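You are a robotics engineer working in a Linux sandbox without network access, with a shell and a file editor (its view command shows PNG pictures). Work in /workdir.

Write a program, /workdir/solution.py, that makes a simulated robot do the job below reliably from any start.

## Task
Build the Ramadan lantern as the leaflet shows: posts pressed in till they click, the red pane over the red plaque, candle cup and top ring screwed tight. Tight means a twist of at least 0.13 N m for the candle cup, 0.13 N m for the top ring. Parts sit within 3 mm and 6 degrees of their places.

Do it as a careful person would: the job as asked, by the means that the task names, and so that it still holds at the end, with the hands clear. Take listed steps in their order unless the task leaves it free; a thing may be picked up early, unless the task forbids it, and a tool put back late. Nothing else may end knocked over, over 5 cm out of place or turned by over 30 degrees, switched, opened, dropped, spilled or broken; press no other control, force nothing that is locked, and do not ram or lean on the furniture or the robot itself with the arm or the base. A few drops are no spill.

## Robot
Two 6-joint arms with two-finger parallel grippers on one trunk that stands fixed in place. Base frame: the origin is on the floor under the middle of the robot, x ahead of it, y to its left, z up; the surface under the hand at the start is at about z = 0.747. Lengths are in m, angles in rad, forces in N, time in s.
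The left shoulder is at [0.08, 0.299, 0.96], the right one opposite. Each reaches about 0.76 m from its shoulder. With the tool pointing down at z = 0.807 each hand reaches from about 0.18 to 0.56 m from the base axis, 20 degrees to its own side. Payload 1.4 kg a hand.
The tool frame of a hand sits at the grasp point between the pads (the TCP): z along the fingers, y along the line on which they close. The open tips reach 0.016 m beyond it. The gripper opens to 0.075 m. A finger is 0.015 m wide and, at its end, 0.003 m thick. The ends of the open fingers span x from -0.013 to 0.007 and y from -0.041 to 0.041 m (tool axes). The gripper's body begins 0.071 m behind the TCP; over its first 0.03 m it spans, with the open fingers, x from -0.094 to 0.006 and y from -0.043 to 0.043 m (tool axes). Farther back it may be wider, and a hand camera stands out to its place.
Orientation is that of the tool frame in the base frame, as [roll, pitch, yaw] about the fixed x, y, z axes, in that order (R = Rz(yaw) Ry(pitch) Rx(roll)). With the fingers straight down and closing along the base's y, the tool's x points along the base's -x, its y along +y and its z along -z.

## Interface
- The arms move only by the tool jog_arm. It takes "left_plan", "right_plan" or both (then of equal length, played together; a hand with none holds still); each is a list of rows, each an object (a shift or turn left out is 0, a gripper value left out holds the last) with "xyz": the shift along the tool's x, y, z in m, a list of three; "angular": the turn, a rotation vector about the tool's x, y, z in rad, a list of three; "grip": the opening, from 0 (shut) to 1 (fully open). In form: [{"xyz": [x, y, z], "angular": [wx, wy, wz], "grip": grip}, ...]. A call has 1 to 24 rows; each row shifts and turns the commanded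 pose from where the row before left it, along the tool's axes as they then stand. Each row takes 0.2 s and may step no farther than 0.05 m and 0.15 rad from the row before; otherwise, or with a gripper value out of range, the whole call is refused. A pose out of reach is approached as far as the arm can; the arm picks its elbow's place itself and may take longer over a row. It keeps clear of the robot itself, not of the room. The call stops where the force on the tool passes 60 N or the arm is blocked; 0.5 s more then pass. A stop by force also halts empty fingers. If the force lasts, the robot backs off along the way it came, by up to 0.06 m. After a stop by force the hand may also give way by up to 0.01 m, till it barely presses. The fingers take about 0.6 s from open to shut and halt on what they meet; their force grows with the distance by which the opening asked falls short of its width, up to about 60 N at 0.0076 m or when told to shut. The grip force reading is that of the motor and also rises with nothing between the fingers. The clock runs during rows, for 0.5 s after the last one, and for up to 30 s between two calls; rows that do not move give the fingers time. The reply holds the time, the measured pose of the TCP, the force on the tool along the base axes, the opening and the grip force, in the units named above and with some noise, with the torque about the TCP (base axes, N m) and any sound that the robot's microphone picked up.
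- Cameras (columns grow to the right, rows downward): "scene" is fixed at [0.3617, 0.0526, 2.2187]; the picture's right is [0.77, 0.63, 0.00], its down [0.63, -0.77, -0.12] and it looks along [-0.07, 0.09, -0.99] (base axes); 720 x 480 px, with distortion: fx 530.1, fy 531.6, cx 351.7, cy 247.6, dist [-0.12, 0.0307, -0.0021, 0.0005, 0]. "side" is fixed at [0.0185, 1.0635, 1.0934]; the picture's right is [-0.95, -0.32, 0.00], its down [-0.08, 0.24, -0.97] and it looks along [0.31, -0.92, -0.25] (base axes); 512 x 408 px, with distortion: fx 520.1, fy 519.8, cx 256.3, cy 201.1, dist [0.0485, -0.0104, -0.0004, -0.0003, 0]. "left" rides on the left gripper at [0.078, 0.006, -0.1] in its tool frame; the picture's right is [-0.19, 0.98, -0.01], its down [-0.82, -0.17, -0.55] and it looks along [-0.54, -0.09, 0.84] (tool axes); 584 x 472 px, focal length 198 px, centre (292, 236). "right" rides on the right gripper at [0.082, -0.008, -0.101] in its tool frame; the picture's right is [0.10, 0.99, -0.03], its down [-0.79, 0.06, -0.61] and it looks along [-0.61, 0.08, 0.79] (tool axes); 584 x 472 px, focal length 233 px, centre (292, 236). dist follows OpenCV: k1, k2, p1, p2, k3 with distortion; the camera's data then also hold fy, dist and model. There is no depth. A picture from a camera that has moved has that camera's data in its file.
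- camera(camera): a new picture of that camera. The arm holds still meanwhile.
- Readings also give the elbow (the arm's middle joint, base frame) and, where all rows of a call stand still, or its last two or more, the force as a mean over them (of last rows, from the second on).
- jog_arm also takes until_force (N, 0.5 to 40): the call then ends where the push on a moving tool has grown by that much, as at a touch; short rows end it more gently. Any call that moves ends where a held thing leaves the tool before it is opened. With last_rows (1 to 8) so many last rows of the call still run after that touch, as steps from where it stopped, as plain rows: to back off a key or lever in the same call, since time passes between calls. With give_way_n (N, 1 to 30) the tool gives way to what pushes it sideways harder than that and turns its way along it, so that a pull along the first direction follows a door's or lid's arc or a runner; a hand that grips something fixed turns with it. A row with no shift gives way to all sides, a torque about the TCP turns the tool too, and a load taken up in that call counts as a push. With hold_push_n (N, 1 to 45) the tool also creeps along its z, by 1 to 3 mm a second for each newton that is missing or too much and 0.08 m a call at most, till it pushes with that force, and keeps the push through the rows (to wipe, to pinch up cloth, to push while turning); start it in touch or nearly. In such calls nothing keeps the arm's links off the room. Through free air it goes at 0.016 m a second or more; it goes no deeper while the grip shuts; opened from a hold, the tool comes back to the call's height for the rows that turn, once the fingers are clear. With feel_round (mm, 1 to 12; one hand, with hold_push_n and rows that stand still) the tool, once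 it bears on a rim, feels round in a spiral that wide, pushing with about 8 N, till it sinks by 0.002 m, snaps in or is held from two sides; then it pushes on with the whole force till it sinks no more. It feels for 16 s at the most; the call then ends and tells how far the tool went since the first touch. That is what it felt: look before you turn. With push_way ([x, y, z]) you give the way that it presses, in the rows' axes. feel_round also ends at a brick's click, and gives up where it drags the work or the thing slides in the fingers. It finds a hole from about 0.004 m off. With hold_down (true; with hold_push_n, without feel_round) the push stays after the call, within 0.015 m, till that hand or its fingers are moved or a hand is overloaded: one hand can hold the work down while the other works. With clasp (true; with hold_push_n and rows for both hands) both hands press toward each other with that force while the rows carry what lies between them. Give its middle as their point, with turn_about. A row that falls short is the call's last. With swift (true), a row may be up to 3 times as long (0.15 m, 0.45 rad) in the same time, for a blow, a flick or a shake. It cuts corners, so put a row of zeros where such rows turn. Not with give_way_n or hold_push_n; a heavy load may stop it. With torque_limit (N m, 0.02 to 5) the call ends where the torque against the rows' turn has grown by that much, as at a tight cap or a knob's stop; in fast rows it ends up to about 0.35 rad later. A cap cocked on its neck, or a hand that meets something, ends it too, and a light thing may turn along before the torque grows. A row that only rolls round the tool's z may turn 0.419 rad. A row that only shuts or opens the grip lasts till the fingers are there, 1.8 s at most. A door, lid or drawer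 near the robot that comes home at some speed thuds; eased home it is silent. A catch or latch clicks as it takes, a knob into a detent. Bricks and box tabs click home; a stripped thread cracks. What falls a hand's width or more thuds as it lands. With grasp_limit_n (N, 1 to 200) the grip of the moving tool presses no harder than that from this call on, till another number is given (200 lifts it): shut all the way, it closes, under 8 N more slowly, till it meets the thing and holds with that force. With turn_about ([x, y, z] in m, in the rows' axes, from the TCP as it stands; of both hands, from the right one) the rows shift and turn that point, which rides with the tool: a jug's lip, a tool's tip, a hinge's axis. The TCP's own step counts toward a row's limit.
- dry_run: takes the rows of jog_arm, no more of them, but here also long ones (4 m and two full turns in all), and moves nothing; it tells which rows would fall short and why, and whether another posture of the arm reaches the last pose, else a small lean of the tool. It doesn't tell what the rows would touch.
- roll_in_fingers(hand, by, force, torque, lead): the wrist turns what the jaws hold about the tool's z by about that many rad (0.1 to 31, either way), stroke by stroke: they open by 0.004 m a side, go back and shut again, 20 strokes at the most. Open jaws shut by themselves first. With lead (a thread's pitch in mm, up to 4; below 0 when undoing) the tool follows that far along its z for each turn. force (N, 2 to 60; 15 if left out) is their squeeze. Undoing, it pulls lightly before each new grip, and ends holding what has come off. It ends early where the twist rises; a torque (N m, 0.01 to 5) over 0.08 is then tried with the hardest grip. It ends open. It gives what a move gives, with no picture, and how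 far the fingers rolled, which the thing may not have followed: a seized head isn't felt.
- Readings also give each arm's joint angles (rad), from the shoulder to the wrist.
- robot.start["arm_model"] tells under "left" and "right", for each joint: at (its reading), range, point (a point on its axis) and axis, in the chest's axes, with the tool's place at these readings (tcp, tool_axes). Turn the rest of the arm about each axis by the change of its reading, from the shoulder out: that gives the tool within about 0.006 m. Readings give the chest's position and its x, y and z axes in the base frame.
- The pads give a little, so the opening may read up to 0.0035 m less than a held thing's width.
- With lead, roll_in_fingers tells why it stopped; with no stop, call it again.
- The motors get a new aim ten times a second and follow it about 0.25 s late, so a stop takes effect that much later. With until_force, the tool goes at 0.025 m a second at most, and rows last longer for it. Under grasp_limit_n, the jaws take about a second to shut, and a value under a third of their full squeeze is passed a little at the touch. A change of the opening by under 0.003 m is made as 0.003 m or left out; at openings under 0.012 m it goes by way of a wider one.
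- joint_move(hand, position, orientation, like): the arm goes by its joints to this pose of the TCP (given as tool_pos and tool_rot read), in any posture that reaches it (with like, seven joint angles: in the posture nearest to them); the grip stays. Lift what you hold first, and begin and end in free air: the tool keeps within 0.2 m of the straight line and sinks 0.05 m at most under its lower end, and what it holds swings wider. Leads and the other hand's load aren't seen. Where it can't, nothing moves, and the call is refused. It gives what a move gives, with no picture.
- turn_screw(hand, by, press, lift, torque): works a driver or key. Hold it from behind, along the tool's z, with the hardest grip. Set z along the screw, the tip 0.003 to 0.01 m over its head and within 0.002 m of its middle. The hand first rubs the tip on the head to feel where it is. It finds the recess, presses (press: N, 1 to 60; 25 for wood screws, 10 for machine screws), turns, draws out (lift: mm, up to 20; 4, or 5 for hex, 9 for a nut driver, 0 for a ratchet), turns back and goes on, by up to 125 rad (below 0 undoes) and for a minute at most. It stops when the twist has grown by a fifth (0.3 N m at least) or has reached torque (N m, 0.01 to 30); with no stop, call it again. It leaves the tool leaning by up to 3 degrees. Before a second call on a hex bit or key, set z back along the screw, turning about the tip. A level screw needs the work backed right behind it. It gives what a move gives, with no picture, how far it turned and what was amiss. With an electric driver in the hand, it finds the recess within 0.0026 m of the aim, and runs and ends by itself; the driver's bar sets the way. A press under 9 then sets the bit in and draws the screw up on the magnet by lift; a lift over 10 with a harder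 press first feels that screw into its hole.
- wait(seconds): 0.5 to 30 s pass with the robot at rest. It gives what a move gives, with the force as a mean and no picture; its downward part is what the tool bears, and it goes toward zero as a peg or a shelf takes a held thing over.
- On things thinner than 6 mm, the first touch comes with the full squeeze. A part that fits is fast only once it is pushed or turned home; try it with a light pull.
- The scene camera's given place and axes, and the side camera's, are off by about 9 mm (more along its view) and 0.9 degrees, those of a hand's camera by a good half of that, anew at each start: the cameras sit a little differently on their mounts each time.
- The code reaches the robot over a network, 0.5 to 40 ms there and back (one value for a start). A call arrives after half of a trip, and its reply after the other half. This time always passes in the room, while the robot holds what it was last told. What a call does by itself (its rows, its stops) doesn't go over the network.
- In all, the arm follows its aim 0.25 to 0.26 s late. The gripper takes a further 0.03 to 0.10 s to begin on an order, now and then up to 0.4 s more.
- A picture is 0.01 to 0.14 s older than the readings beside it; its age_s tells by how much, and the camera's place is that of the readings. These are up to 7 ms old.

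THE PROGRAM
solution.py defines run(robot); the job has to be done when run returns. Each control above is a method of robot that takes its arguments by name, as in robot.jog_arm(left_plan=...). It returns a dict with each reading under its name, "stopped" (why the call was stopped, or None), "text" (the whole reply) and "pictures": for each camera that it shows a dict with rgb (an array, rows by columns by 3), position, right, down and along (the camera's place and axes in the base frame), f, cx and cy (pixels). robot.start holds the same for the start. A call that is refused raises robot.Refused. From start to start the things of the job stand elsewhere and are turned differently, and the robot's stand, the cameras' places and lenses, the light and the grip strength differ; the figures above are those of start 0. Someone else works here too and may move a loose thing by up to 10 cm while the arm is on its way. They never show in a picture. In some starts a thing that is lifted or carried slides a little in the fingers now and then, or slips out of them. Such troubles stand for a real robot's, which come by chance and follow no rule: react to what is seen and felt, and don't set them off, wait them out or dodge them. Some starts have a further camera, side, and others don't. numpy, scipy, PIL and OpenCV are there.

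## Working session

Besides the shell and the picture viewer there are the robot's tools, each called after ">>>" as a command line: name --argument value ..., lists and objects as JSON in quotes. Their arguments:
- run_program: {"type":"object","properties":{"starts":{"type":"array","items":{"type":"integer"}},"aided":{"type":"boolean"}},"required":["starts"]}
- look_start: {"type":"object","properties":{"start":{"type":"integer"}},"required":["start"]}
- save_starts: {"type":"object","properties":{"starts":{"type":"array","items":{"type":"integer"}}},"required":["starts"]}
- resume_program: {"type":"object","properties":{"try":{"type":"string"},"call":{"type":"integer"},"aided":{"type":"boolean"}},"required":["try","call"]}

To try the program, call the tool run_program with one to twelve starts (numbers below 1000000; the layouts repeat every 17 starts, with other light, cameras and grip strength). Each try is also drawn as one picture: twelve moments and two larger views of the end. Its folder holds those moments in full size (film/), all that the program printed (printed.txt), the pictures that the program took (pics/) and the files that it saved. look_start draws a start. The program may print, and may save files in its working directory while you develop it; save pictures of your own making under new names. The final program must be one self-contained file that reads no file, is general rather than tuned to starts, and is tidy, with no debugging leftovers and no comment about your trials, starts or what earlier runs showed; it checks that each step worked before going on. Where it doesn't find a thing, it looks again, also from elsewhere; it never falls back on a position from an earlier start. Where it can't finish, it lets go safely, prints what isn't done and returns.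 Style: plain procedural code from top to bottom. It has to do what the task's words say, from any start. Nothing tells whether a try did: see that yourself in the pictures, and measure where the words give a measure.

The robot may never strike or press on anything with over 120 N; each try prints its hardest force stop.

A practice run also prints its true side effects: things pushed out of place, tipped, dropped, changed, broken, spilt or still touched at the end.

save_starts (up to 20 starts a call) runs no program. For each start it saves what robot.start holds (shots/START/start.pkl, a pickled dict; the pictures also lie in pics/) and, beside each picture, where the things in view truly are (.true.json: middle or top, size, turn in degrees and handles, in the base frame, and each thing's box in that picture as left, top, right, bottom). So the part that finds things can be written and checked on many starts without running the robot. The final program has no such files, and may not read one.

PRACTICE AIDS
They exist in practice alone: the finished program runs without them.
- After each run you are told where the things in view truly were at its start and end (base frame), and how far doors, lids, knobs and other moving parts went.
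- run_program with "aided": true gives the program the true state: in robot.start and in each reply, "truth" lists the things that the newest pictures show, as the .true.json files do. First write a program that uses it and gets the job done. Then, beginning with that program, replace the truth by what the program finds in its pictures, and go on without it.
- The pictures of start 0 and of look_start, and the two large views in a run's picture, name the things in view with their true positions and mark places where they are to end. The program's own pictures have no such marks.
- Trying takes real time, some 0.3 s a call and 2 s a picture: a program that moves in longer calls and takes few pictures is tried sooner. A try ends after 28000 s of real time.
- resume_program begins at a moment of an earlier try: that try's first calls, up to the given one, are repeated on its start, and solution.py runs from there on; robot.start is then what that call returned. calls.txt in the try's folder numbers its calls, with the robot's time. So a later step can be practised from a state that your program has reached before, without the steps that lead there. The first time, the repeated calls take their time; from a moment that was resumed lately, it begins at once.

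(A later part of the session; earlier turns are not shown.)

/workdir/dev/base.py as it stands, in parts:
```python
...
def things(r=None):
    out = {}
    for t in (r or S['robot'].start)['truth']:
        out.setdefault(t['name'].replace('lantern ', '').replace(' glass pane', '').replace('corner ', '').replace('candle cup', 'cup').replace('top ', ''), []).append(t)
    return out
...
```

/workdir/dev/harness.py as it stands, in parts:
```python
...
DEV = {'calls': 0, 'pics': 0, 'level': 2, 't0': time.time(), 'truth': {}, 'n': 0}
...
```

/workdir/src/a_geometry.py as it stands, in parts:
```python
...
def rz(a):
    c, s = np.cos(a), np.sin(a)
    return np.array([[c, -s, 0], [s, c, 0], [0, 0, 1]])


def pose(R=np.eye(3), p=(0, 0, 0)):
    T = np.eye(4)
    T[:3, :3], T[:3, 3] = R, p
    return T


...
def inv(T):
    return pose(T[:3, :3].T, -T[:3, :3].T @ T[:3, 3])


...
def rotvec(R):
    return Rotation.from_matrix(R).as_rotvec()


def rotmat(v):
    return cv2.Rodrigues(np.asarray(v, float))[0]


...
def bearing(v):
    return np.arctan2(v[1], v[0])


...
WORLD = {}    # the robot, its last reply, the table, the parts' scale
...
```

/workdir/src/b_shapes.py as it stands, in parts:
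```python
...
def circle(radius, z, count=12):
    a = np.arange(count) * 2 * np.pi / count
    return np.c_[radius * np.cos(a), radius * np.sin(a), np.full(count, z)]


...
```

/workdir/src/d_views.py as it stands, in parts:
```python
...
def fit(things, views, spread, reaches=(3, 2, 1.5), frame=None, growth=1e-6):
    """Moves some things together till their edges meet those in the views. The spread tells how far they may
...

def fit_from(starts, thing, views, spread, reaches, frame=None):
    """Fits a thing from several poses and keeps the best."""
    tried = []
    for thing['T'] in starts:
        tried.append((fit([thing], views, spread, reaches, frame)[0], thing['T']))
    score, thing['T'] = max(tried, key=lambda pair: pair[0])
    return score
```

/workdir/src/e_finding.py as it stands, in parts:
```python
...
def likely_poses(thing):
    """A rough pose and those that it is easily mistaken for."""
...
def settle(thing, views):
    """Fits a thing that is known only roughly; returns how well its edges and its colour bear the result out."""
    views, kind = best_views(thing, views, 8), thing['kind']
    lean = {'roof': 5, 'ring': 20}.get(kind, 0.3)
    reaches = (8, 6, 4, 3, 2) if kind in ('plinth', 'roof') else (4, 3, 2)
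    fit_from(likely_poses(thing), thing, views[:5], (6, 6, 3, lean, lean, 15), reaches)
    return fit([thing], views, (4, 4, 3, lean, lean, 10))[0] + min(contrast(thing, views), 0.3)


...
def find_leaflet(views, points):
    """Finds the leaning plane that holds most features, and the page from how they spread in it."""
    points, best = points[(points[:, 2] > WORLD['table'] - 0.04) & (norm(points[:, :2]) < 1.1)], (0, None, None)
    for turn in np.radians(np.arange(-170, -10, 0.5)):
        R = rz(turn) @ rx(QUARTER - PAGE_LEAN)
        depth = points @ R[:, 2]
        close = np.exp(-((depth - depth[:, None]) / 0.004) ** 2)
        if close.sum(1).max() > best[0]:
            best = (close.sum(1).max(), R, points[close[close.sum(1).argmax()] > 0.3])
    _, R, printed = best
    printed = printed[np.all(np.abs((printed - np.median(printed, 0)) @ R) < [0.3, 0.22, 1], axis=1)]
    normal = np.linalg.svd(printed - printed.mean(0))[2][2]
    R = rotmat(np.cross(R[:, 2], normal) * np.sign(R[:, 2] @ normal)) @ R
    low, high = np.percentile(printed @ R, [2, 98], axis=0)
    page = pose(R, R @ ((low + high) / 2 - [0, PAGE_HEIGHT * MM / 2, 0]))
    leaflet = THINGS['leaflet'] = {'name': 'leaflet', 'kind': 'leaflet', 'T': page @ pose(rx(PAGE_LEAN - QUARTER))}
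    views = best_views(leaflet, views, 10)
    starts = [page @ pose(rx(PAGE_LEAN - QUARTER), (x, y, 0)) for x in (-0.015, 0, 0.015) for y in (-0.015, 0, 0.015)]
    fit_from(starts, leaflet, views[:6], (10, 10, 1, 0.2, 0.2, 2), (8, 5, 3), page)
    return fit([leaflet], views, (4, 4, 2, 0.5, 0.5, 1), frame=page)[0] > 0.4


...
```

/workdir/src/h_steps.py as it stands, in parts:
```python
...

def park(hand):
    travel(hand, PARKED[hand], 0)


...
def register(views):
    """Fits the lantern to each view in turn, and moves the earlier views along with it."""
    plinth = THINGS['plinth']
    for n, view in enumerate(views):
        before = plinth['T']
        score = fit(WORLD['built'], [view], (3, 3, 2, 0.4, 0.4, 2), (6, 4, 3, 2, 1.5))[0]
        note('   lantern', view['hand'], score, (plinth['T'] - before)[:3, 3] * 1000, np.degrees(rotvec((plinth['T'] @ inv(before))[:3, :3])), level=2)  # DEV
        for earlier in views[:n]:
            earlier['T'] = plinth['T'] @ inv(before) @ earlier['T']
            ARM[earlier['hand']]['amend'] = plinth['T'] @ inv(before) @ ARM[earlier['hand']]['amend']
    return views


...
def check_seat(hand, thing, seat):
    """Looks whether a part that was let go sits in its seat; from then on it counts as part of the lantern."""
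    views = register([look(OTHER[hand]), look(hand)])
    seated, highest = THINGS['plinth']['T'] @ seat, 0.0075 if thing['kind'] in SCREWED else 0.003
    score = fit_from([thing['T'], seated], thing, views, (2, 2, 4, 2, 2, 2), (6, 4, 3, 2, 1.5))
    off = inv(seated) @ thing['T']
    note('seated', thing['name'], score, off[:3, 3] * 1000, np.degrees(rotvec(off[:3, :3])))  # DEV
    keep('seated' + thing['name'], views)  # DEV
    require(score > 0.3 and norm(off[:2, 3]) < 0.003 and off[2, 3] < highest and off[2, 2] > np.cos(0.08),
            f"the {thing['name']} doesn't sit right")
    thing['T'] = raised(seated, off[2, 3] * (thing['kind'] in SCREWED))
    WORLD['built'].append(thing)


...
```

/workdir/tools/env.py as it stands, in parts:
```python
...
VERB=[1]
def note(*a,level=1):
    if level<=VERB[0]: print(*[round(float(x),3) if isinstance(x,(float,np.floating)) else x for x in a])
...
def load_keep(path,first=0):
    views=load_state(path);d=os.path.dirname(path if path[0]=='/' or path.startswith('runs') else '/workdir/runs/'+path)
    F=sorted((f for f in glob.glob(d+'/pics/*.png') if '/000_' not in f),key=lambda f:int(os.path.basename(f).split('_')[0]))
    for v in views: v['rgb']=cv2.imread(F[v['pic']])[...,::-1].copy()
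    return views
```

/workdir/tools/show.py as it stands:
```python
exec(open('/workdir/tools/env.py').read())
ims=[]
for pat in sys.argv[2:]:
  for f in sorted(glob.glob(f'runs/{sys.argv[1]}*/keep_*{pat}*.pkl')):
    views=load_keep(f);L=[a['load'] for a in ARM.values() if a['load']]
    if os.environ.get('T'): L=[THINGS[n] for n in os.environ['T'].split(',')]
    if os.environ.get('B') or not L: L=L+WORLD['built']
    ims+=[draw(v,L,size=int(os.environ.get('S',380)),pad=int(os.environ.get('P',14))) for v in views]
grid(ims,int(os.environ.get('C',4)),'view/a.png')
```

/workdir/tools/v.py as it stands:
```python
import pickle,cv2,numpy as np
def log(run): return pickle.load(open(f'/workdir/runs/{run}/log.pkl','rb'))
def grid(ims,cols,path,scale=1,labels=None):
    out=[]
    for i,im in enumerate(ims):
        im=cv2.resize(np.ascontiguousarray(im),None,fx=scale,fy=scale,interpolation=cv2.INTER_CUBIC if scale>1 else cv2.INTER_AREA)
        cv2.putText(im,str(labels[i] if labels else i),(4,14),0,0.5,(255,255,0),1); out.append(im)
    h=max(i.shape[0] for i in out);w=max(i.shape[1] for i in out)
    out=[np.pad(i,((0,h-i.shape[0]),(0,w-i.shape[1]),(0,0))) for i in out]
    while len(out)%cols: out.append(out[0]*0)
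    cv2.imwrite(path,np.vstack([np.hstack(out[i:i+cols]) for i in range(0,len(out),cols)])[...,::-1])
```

```bash
cd /workdir && for s in 19 22 34; do echo == $s; grep -v "try \|lantern\|on stud\|block\|leaflet" runs/028_start$s/log.txt | sed 's/stroke \(.\{20\}\).*\(.\{90\}\)$/stroke \1...\2/' | cut -c1-170 | tail -48 | head -70; done; B=1 python3 tools/show.py 028_start18 0331 0373
```

```text
== 19
#337    at [-0.57  0.06  5.88]
#340    tap [ 0.09  0.   -5.16] F [ 0.2 -1.   0.2] M [0.02, 0.02, 0.01] w 0.021
#342    held 0.729 [-0.61 -0.47 -0.03] [-0.15  0.24 -0.  ]
#342    seen [-0.49  0.17 -5.61]
#343    down [-0.45 -0.45  1.24] F [1.4 2.7 7.8] M [-0.05, 0.11, 0.01] w 0.021
#347 seated candle 0.83 [-0.12  0.15  1.8 ] [ 0.16  0.64 -0.  ]
#347    TRUE [('plinth', [0.341, -0.038, 0.762], -21.0, 0), ('candle', [0.341, -0.037, 0.815], -95.0, 0)]
#347 == candle: sim 499s real 931s cpu 105s pics 77
#354 closer post 1 1.111 [-0.92  0.4   1.9 ] [-0.02  0.28 -0.01]
#354 option 0.031 left 15.0
#357 pregrasp 0.819 0.698 [-1.65  0.06  0.24]
#363 gripped 0.016 F [-2.88 -0.07 -0.09] M [-0.01, 0.0, 0.04] w 0.016
#369 == overpost 1: sim 538s real 984s cpu 108s pics 82
#371    held 0.691 [-3.06 -0.69  0.74] [-0.25  0.76 -1.17]
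#380    held 0.62 [ 1.63 -0.1  -0.13] [-0.14 -0.82  0.2 ]
#380    at [2.16 1.12 5.17]
#388    tap [0.26 0.08 1.33] F [ 0.5 -1.3 17.8] M [0.04, 0.02, -0.04] w 0.016
#390    held 0.686 [ 0.4   0.02 -0.18] [ 0.01 -0.02  0.27]
#390    seen [-1.34 -0.42  3.49]
#393    held 0.561 [ 0.58  0.4  -0.66] [ 0.2   0.31 -0.04]
#393    at [-1.98 -1.26  2.36]
#401    tap [-1.82 -1.11  0.93] F [-3.4  2.7 19.5] M [0.16, 0.0, -0.02] w 0.016
#403    held 0.496 [2.94 0.1  1.27] [ 0.1  -2.17  0.32]
#403    seen [ 0.39 -2.26  3.91]
#406    held 0.543 [0.2  0.04 0.51] [-0.11 -0.57 -0.19]
#406    at [ 2.68 -0.97  5.27]
#414    tap [-2.1  -1.42 -2.57] F [-1.8  0.2 27.6] M [0.03, 0.01, -0.04] w 0.016
#416    held 0.535 [ 1.35 -0.52 -0.99] [-0.03  0.03  0.63]
#416    seen [ 0.28 -1.15 -4.73]
#417    down [-0.69 -1.45  6.19] F [-0.7 -0.5 34.5] M [-0.01, -0.07, -0.04] w 0.016
Traceback (most recent call last):
  File "solution.py", line 1705, in run
    try: _run(Proxy(robot))
         ~~~~^^^^^^^^^^^^^^
  File "solution.py", line 1696, in run
    for n, name in enumerate(POSTS): put_on(name, n)
                                     ~~~~~~^^^^^^^^^
  File "solution.py", line 1578, in put_on
    push_home(hand, seat)
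    ~~~~~~~~~^^^^^^^^^^^^
  File "solution.py", line 1533, in push_home
    require(misfit(thing, seat)[2] < height + 0.005, f"the {thing['name']} sticks")
    ~~~~~~~^^^^^^^^^^^^^^^^^^^^^^^^^^^^^^^^^^^^^^^^^^^^^^^^^^^^^^^^^^^^^^^^^^^^^^^^
  File "solution.py", line 1218, in require
    raise RuntimeError(trouble)
RuntimeError: the post 1 sticks

#417 == end: sim 570s real 1057s cpu 110s pics 96
== 22
#88 bundle 42 points 468 median 0.229 slack [0.13 0.11 0.12 0.42 0.68 0.79]
#88 plinth [(np.float64(0.9), np.float64(0.937)), (np.float64(0.6), np.float64(0.972)), (np.float64(0.53), np.float64(1.037))]
#88 plaque [0.42 0.   0.   0.  ]
#88 == survey: sim 133s real 433s cpu 96s pics 42
#94 closer cup 0.852 [ 0.33 -0.53  1.12] [-0.64 -0.08 -2.82]
#94 option 0.001 left 15.0
#97 pregrasp 0.768 0.879 [-0.34 -1.61 -0.6 ]
#101 gripped 0.03 F [1.35 0.14 0.14] M [0.0, 0.0, -0.01] w 0.029
#106 == overcup: sim 198s real 499s cpu 100s pics 47
#108    held 0.68 [0.02 0.24 2.33] [-0.01  0.78 -0.32]
#112    held 0.657 [-0.11 -0.02  0.64] [ 0.07 -0.39  0.  ]
#112    at [-0.35 -0.78  3.81]
#120    tap [ 0.1  -0.53 -2.93] F [0.  0.1 0.1] M [0.05, 0.03, -0.01] w 0.029
#122    held 0.611 [-0.04 -0.48 -0.43] [-0.88  1.16 -0.  ]
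#122    seen [ 0.11  0.57 -2.7 ]
#128 seated cup 0.677 [ 0.4  -0.31  4.33] [-0.66 -0.87  0.02]
#128    TRUE [('plinth', [0.462, 0.003, 0.762], -92.0, 0), ('cup', [0.463, 0.003, 0.786], -83.0, 0)]
#128 == cup: sim 212s real 529s cpu 101s pics 55
Traceback (most recent call last):
  File "solution.py", line 1705, in run
    try: _run(Proxy(robot))
         ~~~~^^^^^^^^^^^^^^
  File "solution.py", line 1694, in run
    put_on('cup'); screw_tight('cup'); slide_plinth(); checkpoint('slid')
                   ~~~~~~~~~~~^^^^^^^
  File "solution.py", line 1613, in screw_tight
    grip_from_above(hand, thing, heading, tilt)
    ~~~~~~~~~~~~~~~^^^^^^^^^^^^^^^^^^^^^^^^^^^^
  File "solution.py", line 1595, in grip_from_above
    travel(hand, joints_for(hand, raised(grasp(grip_point(thing), heading, tilt), 0.03)))
    ~~~~~~^^^^^^^^^^^^^^^^^^^^^^^^^^^^^^^^^^^^^^^^^^^^^^^^^^^^^^^^^^^^^^^^^^^^^^^^^^^^^^^
  File "solution.py", line 1325, in travel
    require(q is not None, f"the {hand} hand can't reach that far")
    ~~~~~~~^^^^^^^^^^^^^^^^^^^^^^^^^^^^^^^^^^^^^^^^^^^^^^^^^^^^^^^^
  File "solution.py", line 1218, in require
    raise RuntimeError(trouble)
RuntimeError: the right hand can't reach that far

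#130 == end: sim 218s real 533s cpu 101s pics 55
== 34
#449    held 0.727 [ 0.03 -0.11  0.27] [ 0.   -0.1  -0.42]
#449    at [-3.49 -1.61  2.68]
#453    tap [-0.33  0.15 -0.65] F [ 0.5 -1.7 12.3] M [0.18, 0.11, 0.0] w 0.014
#455    held 0.679 [ 0.77  0.02 -0.38] [ 0.07 -0.24 -0.32]
#455    seen [ 0.02 -1.14  0.22]
#458    held 0.686 [-1.1  -0.02 -0.43] [ 0.03  0.64 -0.11]
#458    at [-1.88  1.36  0.17]
#461    tap [-0.37  0.37 -0.83] F [ 1.6 -1.1  8. ] M [0.14, 0.07, -0.02] w 0.014
#463    held 0.695 [ 0.88 -0.22  0.12] [-0.1  -0.34  0.2 ]
#463    seen [ 3.56  2.67 -0.33]
#466    held 0.675 [-0.34  0.03 -0.08] [ 0.15  0.11 -0.13]
#466    at [-1.21 -3.01  5.02]
#474    tap [-1.45 -0.3  -1.13] F [0.8 0.1 9.1] M [0.14, 0.03, -0.03] w 0.014
#476    held 0.604 [ 0.44  0.29 -0.37] [-0.19 -0.01  0.07]
#476    seen [-0.2  -0.43 -0.45]
#479    held 0.645 [-0.43 -0.19 -0.49] [-0.1   0.43  0.26]
#479    at [0.68 1.5  2.57]
#487    tap [ 0.02 -0.93 -2.02] F [ 3.1 -1.7  6.8] M [0.1, 0.1, -0.03] w 0.014
#489    held 0.67 [ 4.24 -0.08  2.97] [ 0.11 -3.83 -0.33]
#489    seen [ 4.47 -0.97  1.48]
#492    held 0.651 [0.87 0.09 0.8 ] [ 0.02 -0.71  0.16]
#492    at [2.14 0.94 4.47]
#500    tap [-0.29  1.83  0.54] F [ 2.6 -0.3 16.5] M [0.24, 0.06, 0.03] w 0.014
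#502    held 0.624 [-0.44 -0.42  0.11] [-0.08 -0.05  0.36]
#502    seen [0.7  1.51 3.15]
#505    held 0.669 [-1.47  0.27 -1.17] [0.02 1.3  0.04]
#505    at [0.31 2.68 2.14]
#513    tap [-0.82 -1.35  0.62] F [-2.9  2.2 13.4] M [0.2, 0.05, 0.03] w 0.014
#515    held 0.688 [-0.05 -0.17 -0.26] [ 0.    0.38 -0.05]
#515    seen [-2.06 -3.06  1.86]
Traceback (most recent call last):
  File "solution.py", line 1705, in run
    try: _run(Proxy(robot))
         ~~~~^^^^^^^^^^^^^^
  File "solution.py", line 1696, in run
    for n, name in enumerate(POSTS): put_on(name, n)
                                     ~~~~~~^^^^^^^^^
  File "solution.py", line 1572, in put_on
    start_in(hand, seat)
    ~~~~~~~~^^^^^^^^^^^^
  File "solution.py", line 1524, in start_in
    require(False, f"the {thing['name']} doesn't go in")
    ~~~~~~~^^^^^^^^^^^^^^^^^^^^^^^^^^^^^^^^^^^^^^^^^^^^^
  File "solution.py", line 1218, in require
    raise RuntimeError(trouble)
RuntimeError: the post 1 doesn't go in

#516 == end: sim 651s real 1213s cpu 129s pics 125
```

View /workdir/view/a.png

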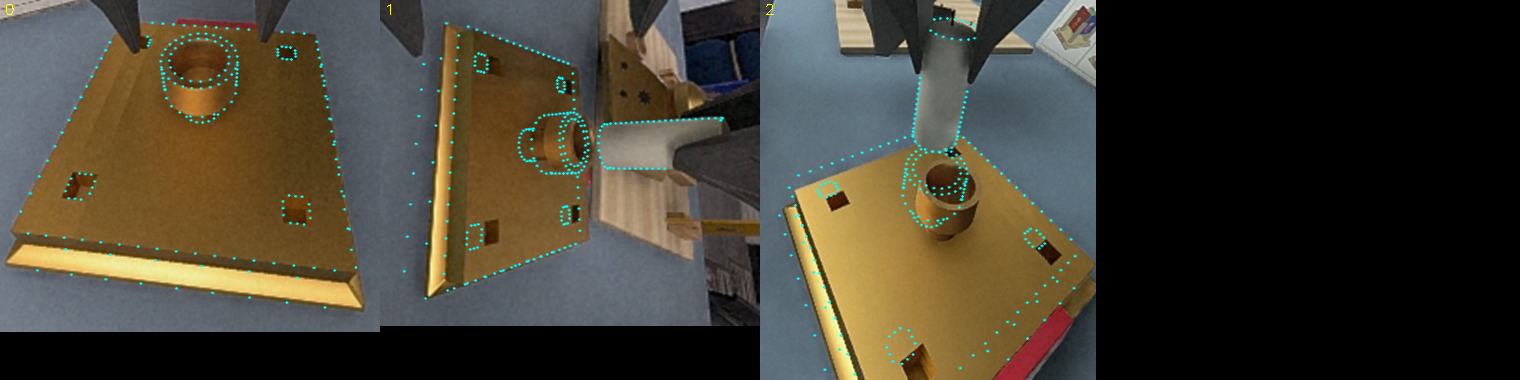

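```bash
cd /workdir && sed -n '/closer post 1/,$p' runs/028_start34/log.txt | cut -c1-130 | head -62; B=1 C=4 S=400 python3 tools/show.py 028_start34 $(ls runs/028_start34 | grep measure | tail -21 | head -4 | cut -c6-9)
```

```text
#377 closer post 1 1.055 [-1.33  0.17  1.47] [-0.12  0.11 -1.34]
#377 option 0.041 left 15.0
#380 pregrasp 0.835 0.794 [-0.68 -0.81  0.4 ]
#388 gripped 0.015 F [-0.45 -0.04 -0.44] M [0.03, 0.0, 0.03] w 0.014
#394 == overpost 1: sim 571s real 1051s cpu 124s pics 83
#396    lantern right 0.388 [ 0.47 -2.92  0.93] [-0.01  0.91 -2.56]
#396    lantern left 0.389 [-1.16  1.26 -2.18] [-0.13 -0.01 -0.54]
#396    held 0.854 [0.74 0.83 0.03] [ 0.43 -0.12 -0.21]
#400    lantern right 0.385 [-0.33 -0.06 -0.27] [-0.28  0.4  -0.08]
#400    lantern left 0.432 [-0.39 -1.01 -1.58] [-0.3   0.52 -1.22]
#400    held 0.811 [-0.2  -0.18 -0.25] [ 0.01  0.4  -1.29]
#400    at [0.97 1.02 7.4 ]
#408    tap [ 0.25  0.1  -0.11] F [ 2.  -0.3 13. ] M [0.2, 0.17, 0.03] w 0.014
#410    lantern right 0.416 [-0.27 -0.23 -0.42] [-0.36  0.38  0.76]
#410    lantern left 0.422 [-0.54 -0.37 -1.82] [-0.05 -0.09  0.03]
#410    held 0.781 [ 0.77 -0.38 -0.44] [-0.25 -0.43 -1.1 ]
#410    seen [ 1.11 -0.33  1.57]
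#413    lantern right 0.43 [-0.03  0.55 -0.57] [-0.35  0.13  1.7 ]
#413    lantern left 0.418 [0.84 0.47 1.91] [0.56 0.26 2.49]
#413    held 0.71 [ 0.51 -0.33 -0.83] [-0.1   0.61 -1.03]
#413    at [-2.61 -5.26  1.67]
#421    tap [-0.82  0.61  0.32] F [-0.4  0.9  6.8] M [0.13, 0.09, -0.02] w 0.014
#423    lantern right 0.466 [ 0.14  0.85 -0.58] [-0.45  0.06 -0.51]
#423    lantern left 0.43 [ 0.18 -0.73 -0.49] [ 0.41 -0.41  0.37]
#423    held 0.73 [-0.33 -0.25 -0.27] [ 0.22  0.23 -2.57]
#423    seen [-1.28  0.33  0.85]
#426    lantern right 0.465 [-0.01 -0.04 -0.19] [-0.26  0.    2.2 ]
#426    lantern left 0.45 [-0.13 -0.63  2.28] [0.18 0.24 0.41]
#426    held 0.717 [ 0.28 -0.21  0.34] [-0.   -0.22 -0.85]
#426    at [-2.73 -1.48  2.22]
#433    tap [ 1.24 -0.32 -0.87] F [ 2.6 -1.9  9.4] M [0.17, 0.12, 0.04] w 0.014
#435    lantern right 0.437 [ 0.02  1.04 -0.74] [-0.2   0.22  0.2 ]
#435    lantern left 0.402 [-0.81 -0.83 -1.07] [0.13 0.07 0.7 ]
#435    held 0.686 [ 0.29  0.34 -0.33] [ 0.01  0.21 -0.46]
#435    seen [ 1.55 -0.92  0.77]
#438    lantern right 0.438 [-0.06 -1.37  0.59] [-0.11 -0.12 -1.02]
#438    lantern left 0.408 [-0.01  0.51  1.27] [ 0.03 -0.05 -1.05]
#438    held 0.744 [-0.34  0.14 -0.06] [-0.01  0.09  0.86]
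#438    at [0.94 2.78 1.84]
#444    tap [-2.48  0.69 -1.71] F [ 1.9 -1.5 10.9] M [0.19, 0.1, 0.02] w 0.014
#446    lantern right 0.445 [ 0.04  0.78 -0.36] [-0.16  0.1   0.25]
#446    lantern left 0.419 [-0.87 -0.89 -1.25] [0.15 0.04 1.12]
#446    held 0.698 [ 0.23 -0.22 -0.17] [-0.08 -0.06 -0.37]
#446    seen [-2.45 -0.37 -0.19]
#449    lantern right 0.467 [-0.21 -1.05  0.5 ] [0.03 0.04 1.98]
#449    lantern left 0.418 [1.   1.18 0.23] [-0.16  0.1   0.4 ]
#449    held 0.727 [ 0.03 -0.11  0.27] [ 0.   -0.1  -0.42]
#449    at [-3.49 -1.61  2.68]
#453    tap [-0.33  0.15 -0.65] F [ 0.5 -1.7 12.3] M [0.18, 0.11, 0.0] w 0.014
#455    lantern right 0.446 [ 0.21  1.45 -0.95] [-0.14  0.06 -1.33]
#455    lantern left 0.417 [ 0.05 -0.16 -0.38] [ 0.19 -0.18  1.4 ]
#455    held 0.679 [ 0.77  0.02 -0.38] [ 0.07 -0.24 -0.32]
#455    seen [ 0.02 -1.14  0.22]
#458    lantern right 0.44 [ 0.07 -0.15 -0.09] [-0.2  -0.11  1.1 ]
#458    lantern left 0.394 [ 0.45 -0.7   1.31] [-0.11  0.16 -0.86]
#458    held 0.686 [-1.1  -0.02 -0.43] [ 0.03  0.64 -0.11]
#458    at [-1.88  1.36  0.17]
#461    tap [-0.37  0.37 -0.83] F [ 1.6 -1.1  8. ] M [0.14, 0.07, -0.02] w 0.014
#463    lantern right 0.449 [-0.3  -1.26  0.83] [-0.05  0.07 -4.38]
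#463    lantern left 0.405 [-1.04  0.62 -0.85] [ 0.57 -0.22  1.92]
#463    held 0.695 [ 0.88 -0.22  0.12] [-0.1  -0.34  0.2 ]
#463    seen [ 3.56  2.67 -0.33]
```

View /workdir/view/a.png

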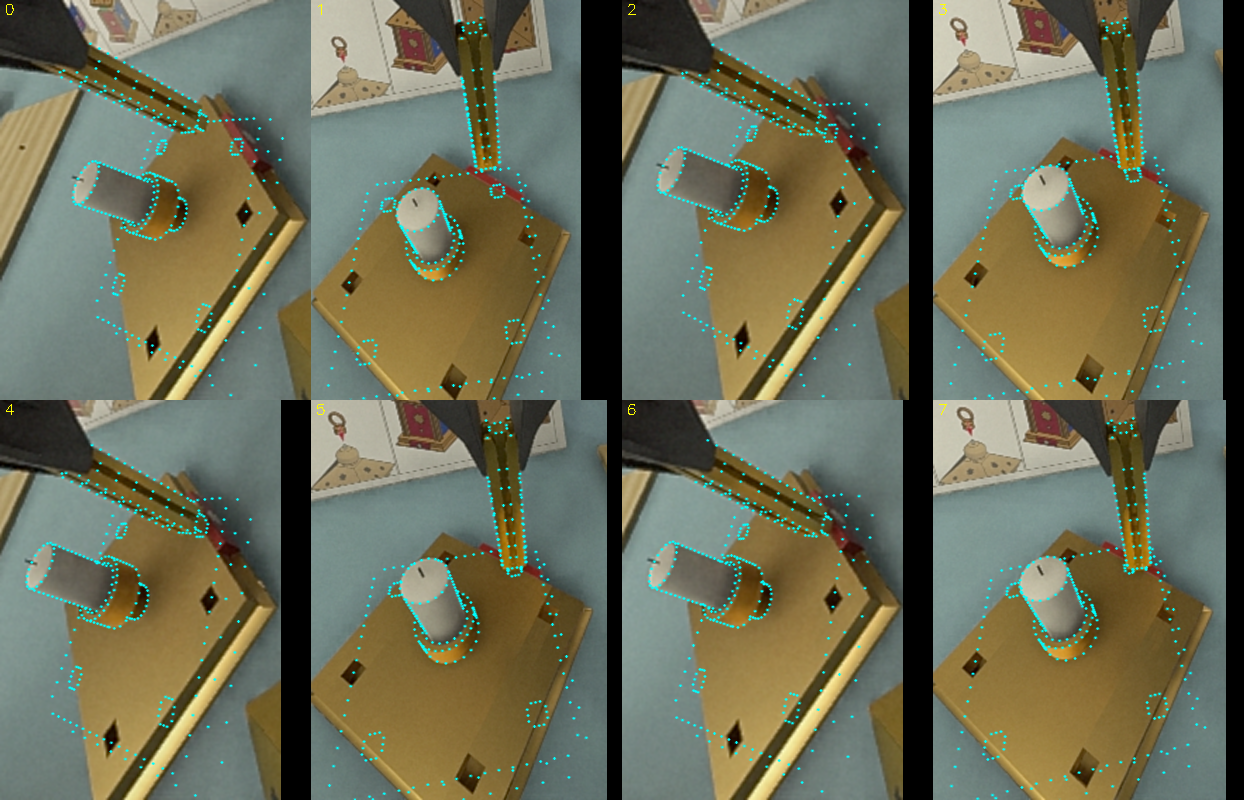

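```bash
cd /workdir && for s in 34 19; do grep -B4 -A7 "tightcup" runs/028_start$s/log.txt | cut -c1-250; grep "TRUE" runs/028_start$s/log.txt | head -1;  grep -c stroke runs/028_start$s/log.txt; done;  sed -n '/closer post 1/,$p' runs/028_start19/log.txt | grep lantern | cut -c1-130; B=1 C=4 S=400 python3 tools/show.py 028_start19 0371 0380 0390 0416
```

```text
#292    lantern left 0.758 [1.56 0.4  0.05] [-0.11  0.14 -3.69]
#292    on stud 0.709 [-0.01 -0.    1.09] [ 0.  0. -0.]
#314 stroke left 0.25 3.6 [0.06, 0.05, 0.01, 0.03, 0.04, 0.03, 0.03, 0.07, 0.04, 0.16, 0.07, 0.1, 0.2, 0.26, 0.33, 0.3, 0.2, 0.34, 0.25, 0.21, 0.33, 0.2, 0.28, 0.32, 0.35]
#317    TRUE [('plinth', [0.363, 0.134, 0.761], 88.0, 0), ('roof', [0.287, -0.075, 0.8], 28.0, 0), ('cup', [0.362, 0.134, 0.782], 141.0, 0)]
#317 == tightcup: sim 457s real 880s cpu 105s pics 63
#317 spot 3.161 [0.13 0.35 0.24 0.17 0.04 0.03 0.04]
#317 slide 0.0 left [-16.79 -49.93   0.  ] [0. 0. 0.]
#320    lantern left 0.313 [-1.55  1.91  0.05] [-0.47 -0.38  1.56]
#320    on stud 0.658 [-0.01 -0.    1.03] [-0. -0.  0.]
#329    lantern left 0.307 [ 1.28  0.46 -0.86] [-0.06  0.12  0.69]
#329 == slid: sim 477s real 916s cpu 113s pics 65
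#336 closer candle 0.937 [0.75 0.61 0.7 ] [-0.24  0.12  1.05]
#128    TRUE [('plinth', [0.355, 0.129, 0.761], 99.0, 0), ('cup', [0.355, 0.129, 0.786], 141.0, 0)]
8
#273    lantern left 0.798 [2.76 1.34 0.08] [ 0.08  0.01 -1.87]
#273    on stud 0.751 [-0.02 -0.01  1.79] [-0. -0.  0.]
#285 stroke left 0.25 3.6 [0.07, 0.05, 0.07, 0.0, 0.05, 0.05, 0.07, 0.09, 0.12, 0.09, 0.1, 0.07, 0.04, 0.08, 0.07, 0.06, 0.09, 0.05, 0.1, 0.06, 0.26, 0.35, 0.29, 0.36, 0.39]
#288    TRUE [('plinth', [0.482, 0.044, 0.762], 31.0, 0), ('roof', [0.348, -0.223, 0.804], 58.0, 0), ('cup', [0.482, 0.045, 0.785], 70.0, 0)]
#288 == tightcup: sim 421s real 816s cpu 96s pics 62
#288 spot 3.145 [0.03 0.07 0.26 0.32 0.03 0.   0.  ]
#288 slide 0.0 left [-142.84  -79.1     0.  ] [ 0.   -0.   -0.52]
#291    lantern left 0.422 [-0.55  0.85 -0.11] [-0.51 -0.66 -0.56]
#291    on stud 0.698 [-0.02 -0.01  1.73] [-0.  0.  0.]
#308    lantern left 0.423 [-2.03 -1.38  0.06] [-0.56 -0.21  1.17]
#308 == slid: sim 446s real 861s cpu 100s pics 64
#315 closer candle 0.963 [ 1.96 -1.01  0.68] [ 0.08 -0.08  1.27]
#127    TRUE [('plinth', [0.471, 0.039, 0.762], 41.0, 0), ('cup', [0.471, 0.04, 0.788], -133.0, 0)]
7
#371    lantern right 0.335 [-2.93 -0.39  1.06] [-0.08  0.34 -2.11]
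#371    lantern left 0.504 [0.42 1.14 0.95] [0.26 0.29 1.39]
#380    lantern right 0.335 [-0.47 -0.68  0.99] [-0.34  0.22 -0.73]
#380    lantern left 0.522 [-0.59  0.47 -1.36] [ 0.78  0.12 -0.1 ]
#390    lantern right 0.365 [-1.33 -2.32  0.83] [-0.15  0.21  2.82]
#390    lantern left 0.48 [ 0.02  1.87 -3.81] [-0.25  0.21 -0.61]
#393    lantern right 0.349 [-0.74 -1.07  0.65] [-0.18  0.08  0.06]
#393    lantern left 0.473 [1.17 1.54 0.71] [0.27 0.21 2.08]
#403    lantern right 0.353 [-0.13 -0.3   0.37] [-0.14 -0.03 -0.53]
#403    lantern left 0.491 [ 0.96  0.1  -2.02] [ 0.05 -0.2   1.2 ]
#406    lantern right 0.387 [ 0.14 -0.   -0.14] [-0.12 -0.03 -2.49]
#406    lantern left 0.489 [-0.4   0.09  1.17] [ 0.56 -0.39  0.3 ]
#416    lantern right 0.373 [-0.58 -1.62  0.86] [-0.16 -0.38 -2.71]
#416    lantern left 0.297 [ 1.32  0.83 -0.26] [-0.27  0.71  0.53]
```

View /workdir/view/a.png

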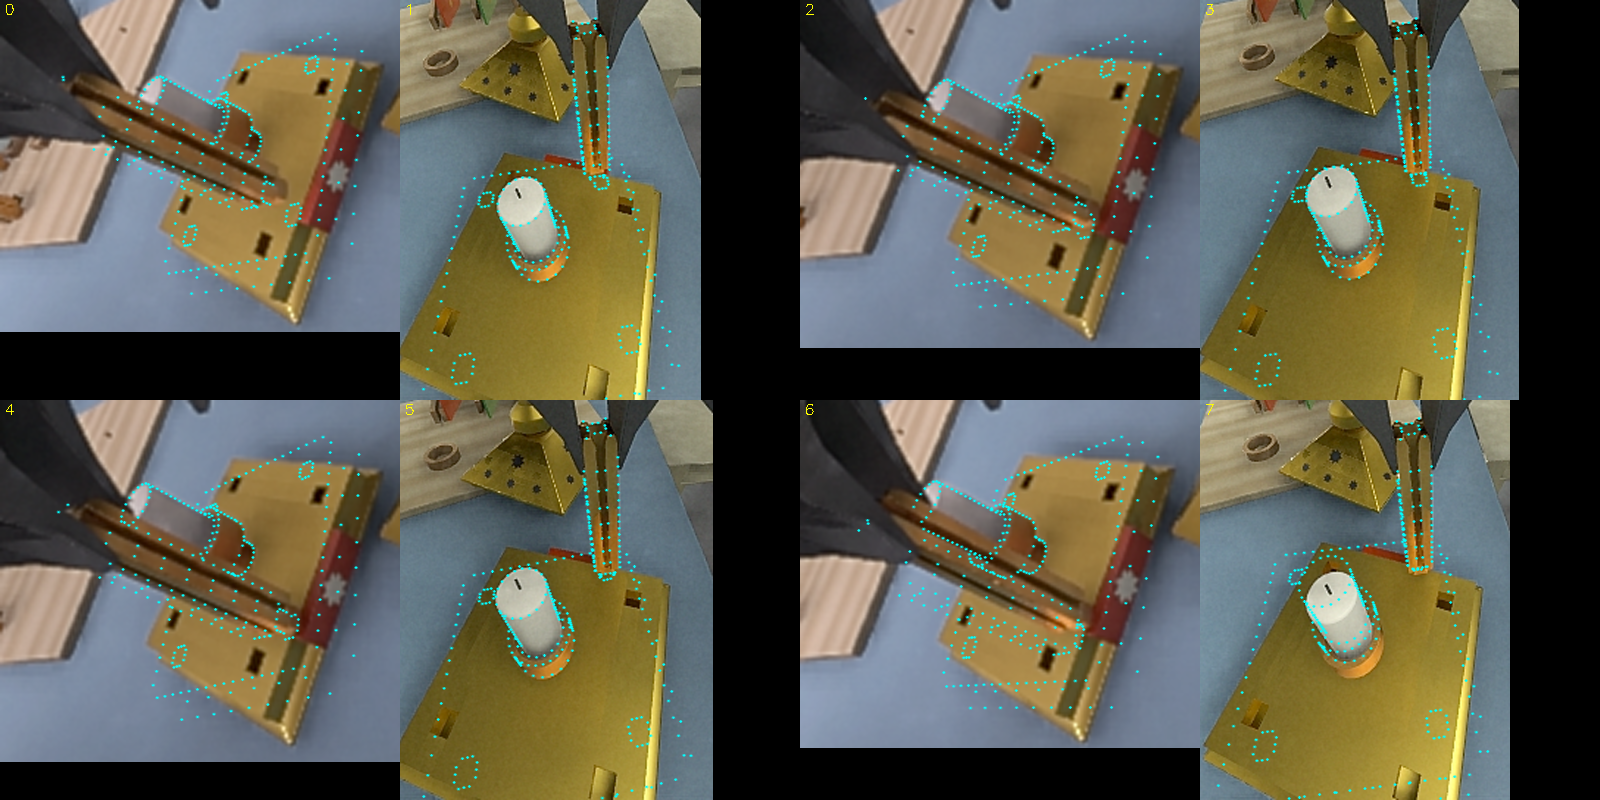

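```bash
cd /workdir && python3 - <<'E'
s=open('src/d_views.py').read()
i=s.index('def fit_from')
s=s[:i]+'''def move_to(things, T):
    """Moves some things together, so that the first gets a pose."""
    motion = T @ inv(things[0]['T'])
    for thing in things:
        thing['T'] = motion @ thing['T']
        thing['T'][:3, :3] = rotmat(rotvec(thing['T'][:3, :3]))


def fit_from(starts, things, views, spread, reaches=(6, 4, 3, 2, 1.5), frame=None, enough=2.0):
    """Fits some things from several poses of the first in turn, till the best fit is good enough, and keeps that."""
    best = (-1, None)
    for tries, T in enumerate(starts):
        move_to(things, T)
        best = max(best, (fit(things, views, spread, reaches, frame)[0], things[0]['T']), key=lambda pair: pair[0])
        if best[0] > enough - 0.012 * min(tries, 10):
            break
    move_to(things, best[1])
    WORLD['tries'] = tries  # DEV
    return best[0]


'''
open('src/d_views.py','w').write(s)
s=open('src/e_finding.py').read()
s=s.replace("fit_from(likely_poses(thing), thing,","fit_from(likely_poses(thing), [thing],").replace("fit_from(starts, leaflet,","fit_from(starts, [leaflet],")
open('src/e_finding.py','w').write(s)
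s=open('src/h_steps.py').read()
s=s.replace("fit_from([thing['T'], seated], thing, views, (2, 2, 4, 2, 2, 2), (6, 4, 3, 2, 1.5))","fit_from([thing['T'], seated], [thing], views, (2, 2, 4, 2, 2, 2))")
s=s.replace("""        score = fit(WORLD['built'], [view], (3, 3, 2, 0.4, 0.4, 2), (6, 4, 3, 2, 1.5))[0]
        note('   lantern', view['hand'], score,""","""        level = pose(rz(bearing(before[:, 0])), [*before[:2, 3], WORLD['table']])
        starts = [before] + [level @ pose(rz(turn), aside) for aside, turn in LANTERN_ASIDE]
        score = fit_from(starts, WORLD['built'], [view], (4, 4, 2, 0.4, 0.4, 3), enough=0.78)
        note('   lantern', view['hand'], WORLD['tries'], score,""")
s=s.replace("""def park(hand):""","""LANTERN_ASIDE = [(aside, 0) for aside in circle(0.006, 0, 5)] + [((0, 0, 0), -0.13 * k) for k in range(-1, 11)]
LANTERN_ASIDE += list(product(circle(0.013, 0, 8), (0, 0.15, -0.15, -0.3)))


def park(hand):""")
open('src/h_steps.py','w').write(s)
E
cat > /tmp/a.py <<'E'
exec(open('/workdir/tools/env.py').read())
VERB[0]=2
for f in ['028_start18/keep_0331_stud','028_start18/keep_0373_measure','028_start19/keep_0291_stud','028_start19/keep_0371_measure','028_start34/keep_0320_stud','028_start34/keep_0396_measure']:
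    views=load_keep(f+'.pkl');t=time.time();register(views);print(f,time.time()-t)
E
python3 /tmp/a.py
```

```text
   lantern left 5 0.731 [-0.22 -0.12  0.43] [-0.23  0.23 -0.06]
028_start18/keep_0331_stud 0.38710713386535645
   lantern left 42 0.808 [  3.05 -11.22   0.04] [-0.25  1.12 -0.49]
   lantern right 0 0.783 [ 1.84  3.8  -2.63] [ 0.58 -0.45  0.83]
028_start18/keep_0373_measure 3.8250932693481445
   lantern left 9 0.795 [-0.14 -0.84 -0.11] [ -0.41   0.38 -18.54]
028_start19/keep_0291_stud 0.6013741493225098
   lantern right 9 0.776 [ 0.66  1.37 -0.74] [ -0.36   0.54 -21.16]
   lantern left 0 0.798 [-1.26 -1.71  1.41] [-0.03 -0.15 -1.26]
028_start19/keep_0371_measure 0.6534750461578369
   lantern left 12 0.757 [-0.62  0.3   0.83] [  0.3    0.46 -40.9 ]
028_start34/keep_0320_stud 1.4191951751708984
   lantern right 12 0.786 [-0.15  2.09 -2.47] [ -0.49   0.74 -39.09]
   lantern left 0 0.824 [ 0.67 -2.06  0.7 ] [ 0.03 -0.26  0.59]
028_start34/keep_0396_measure 1.2040431499481201
```

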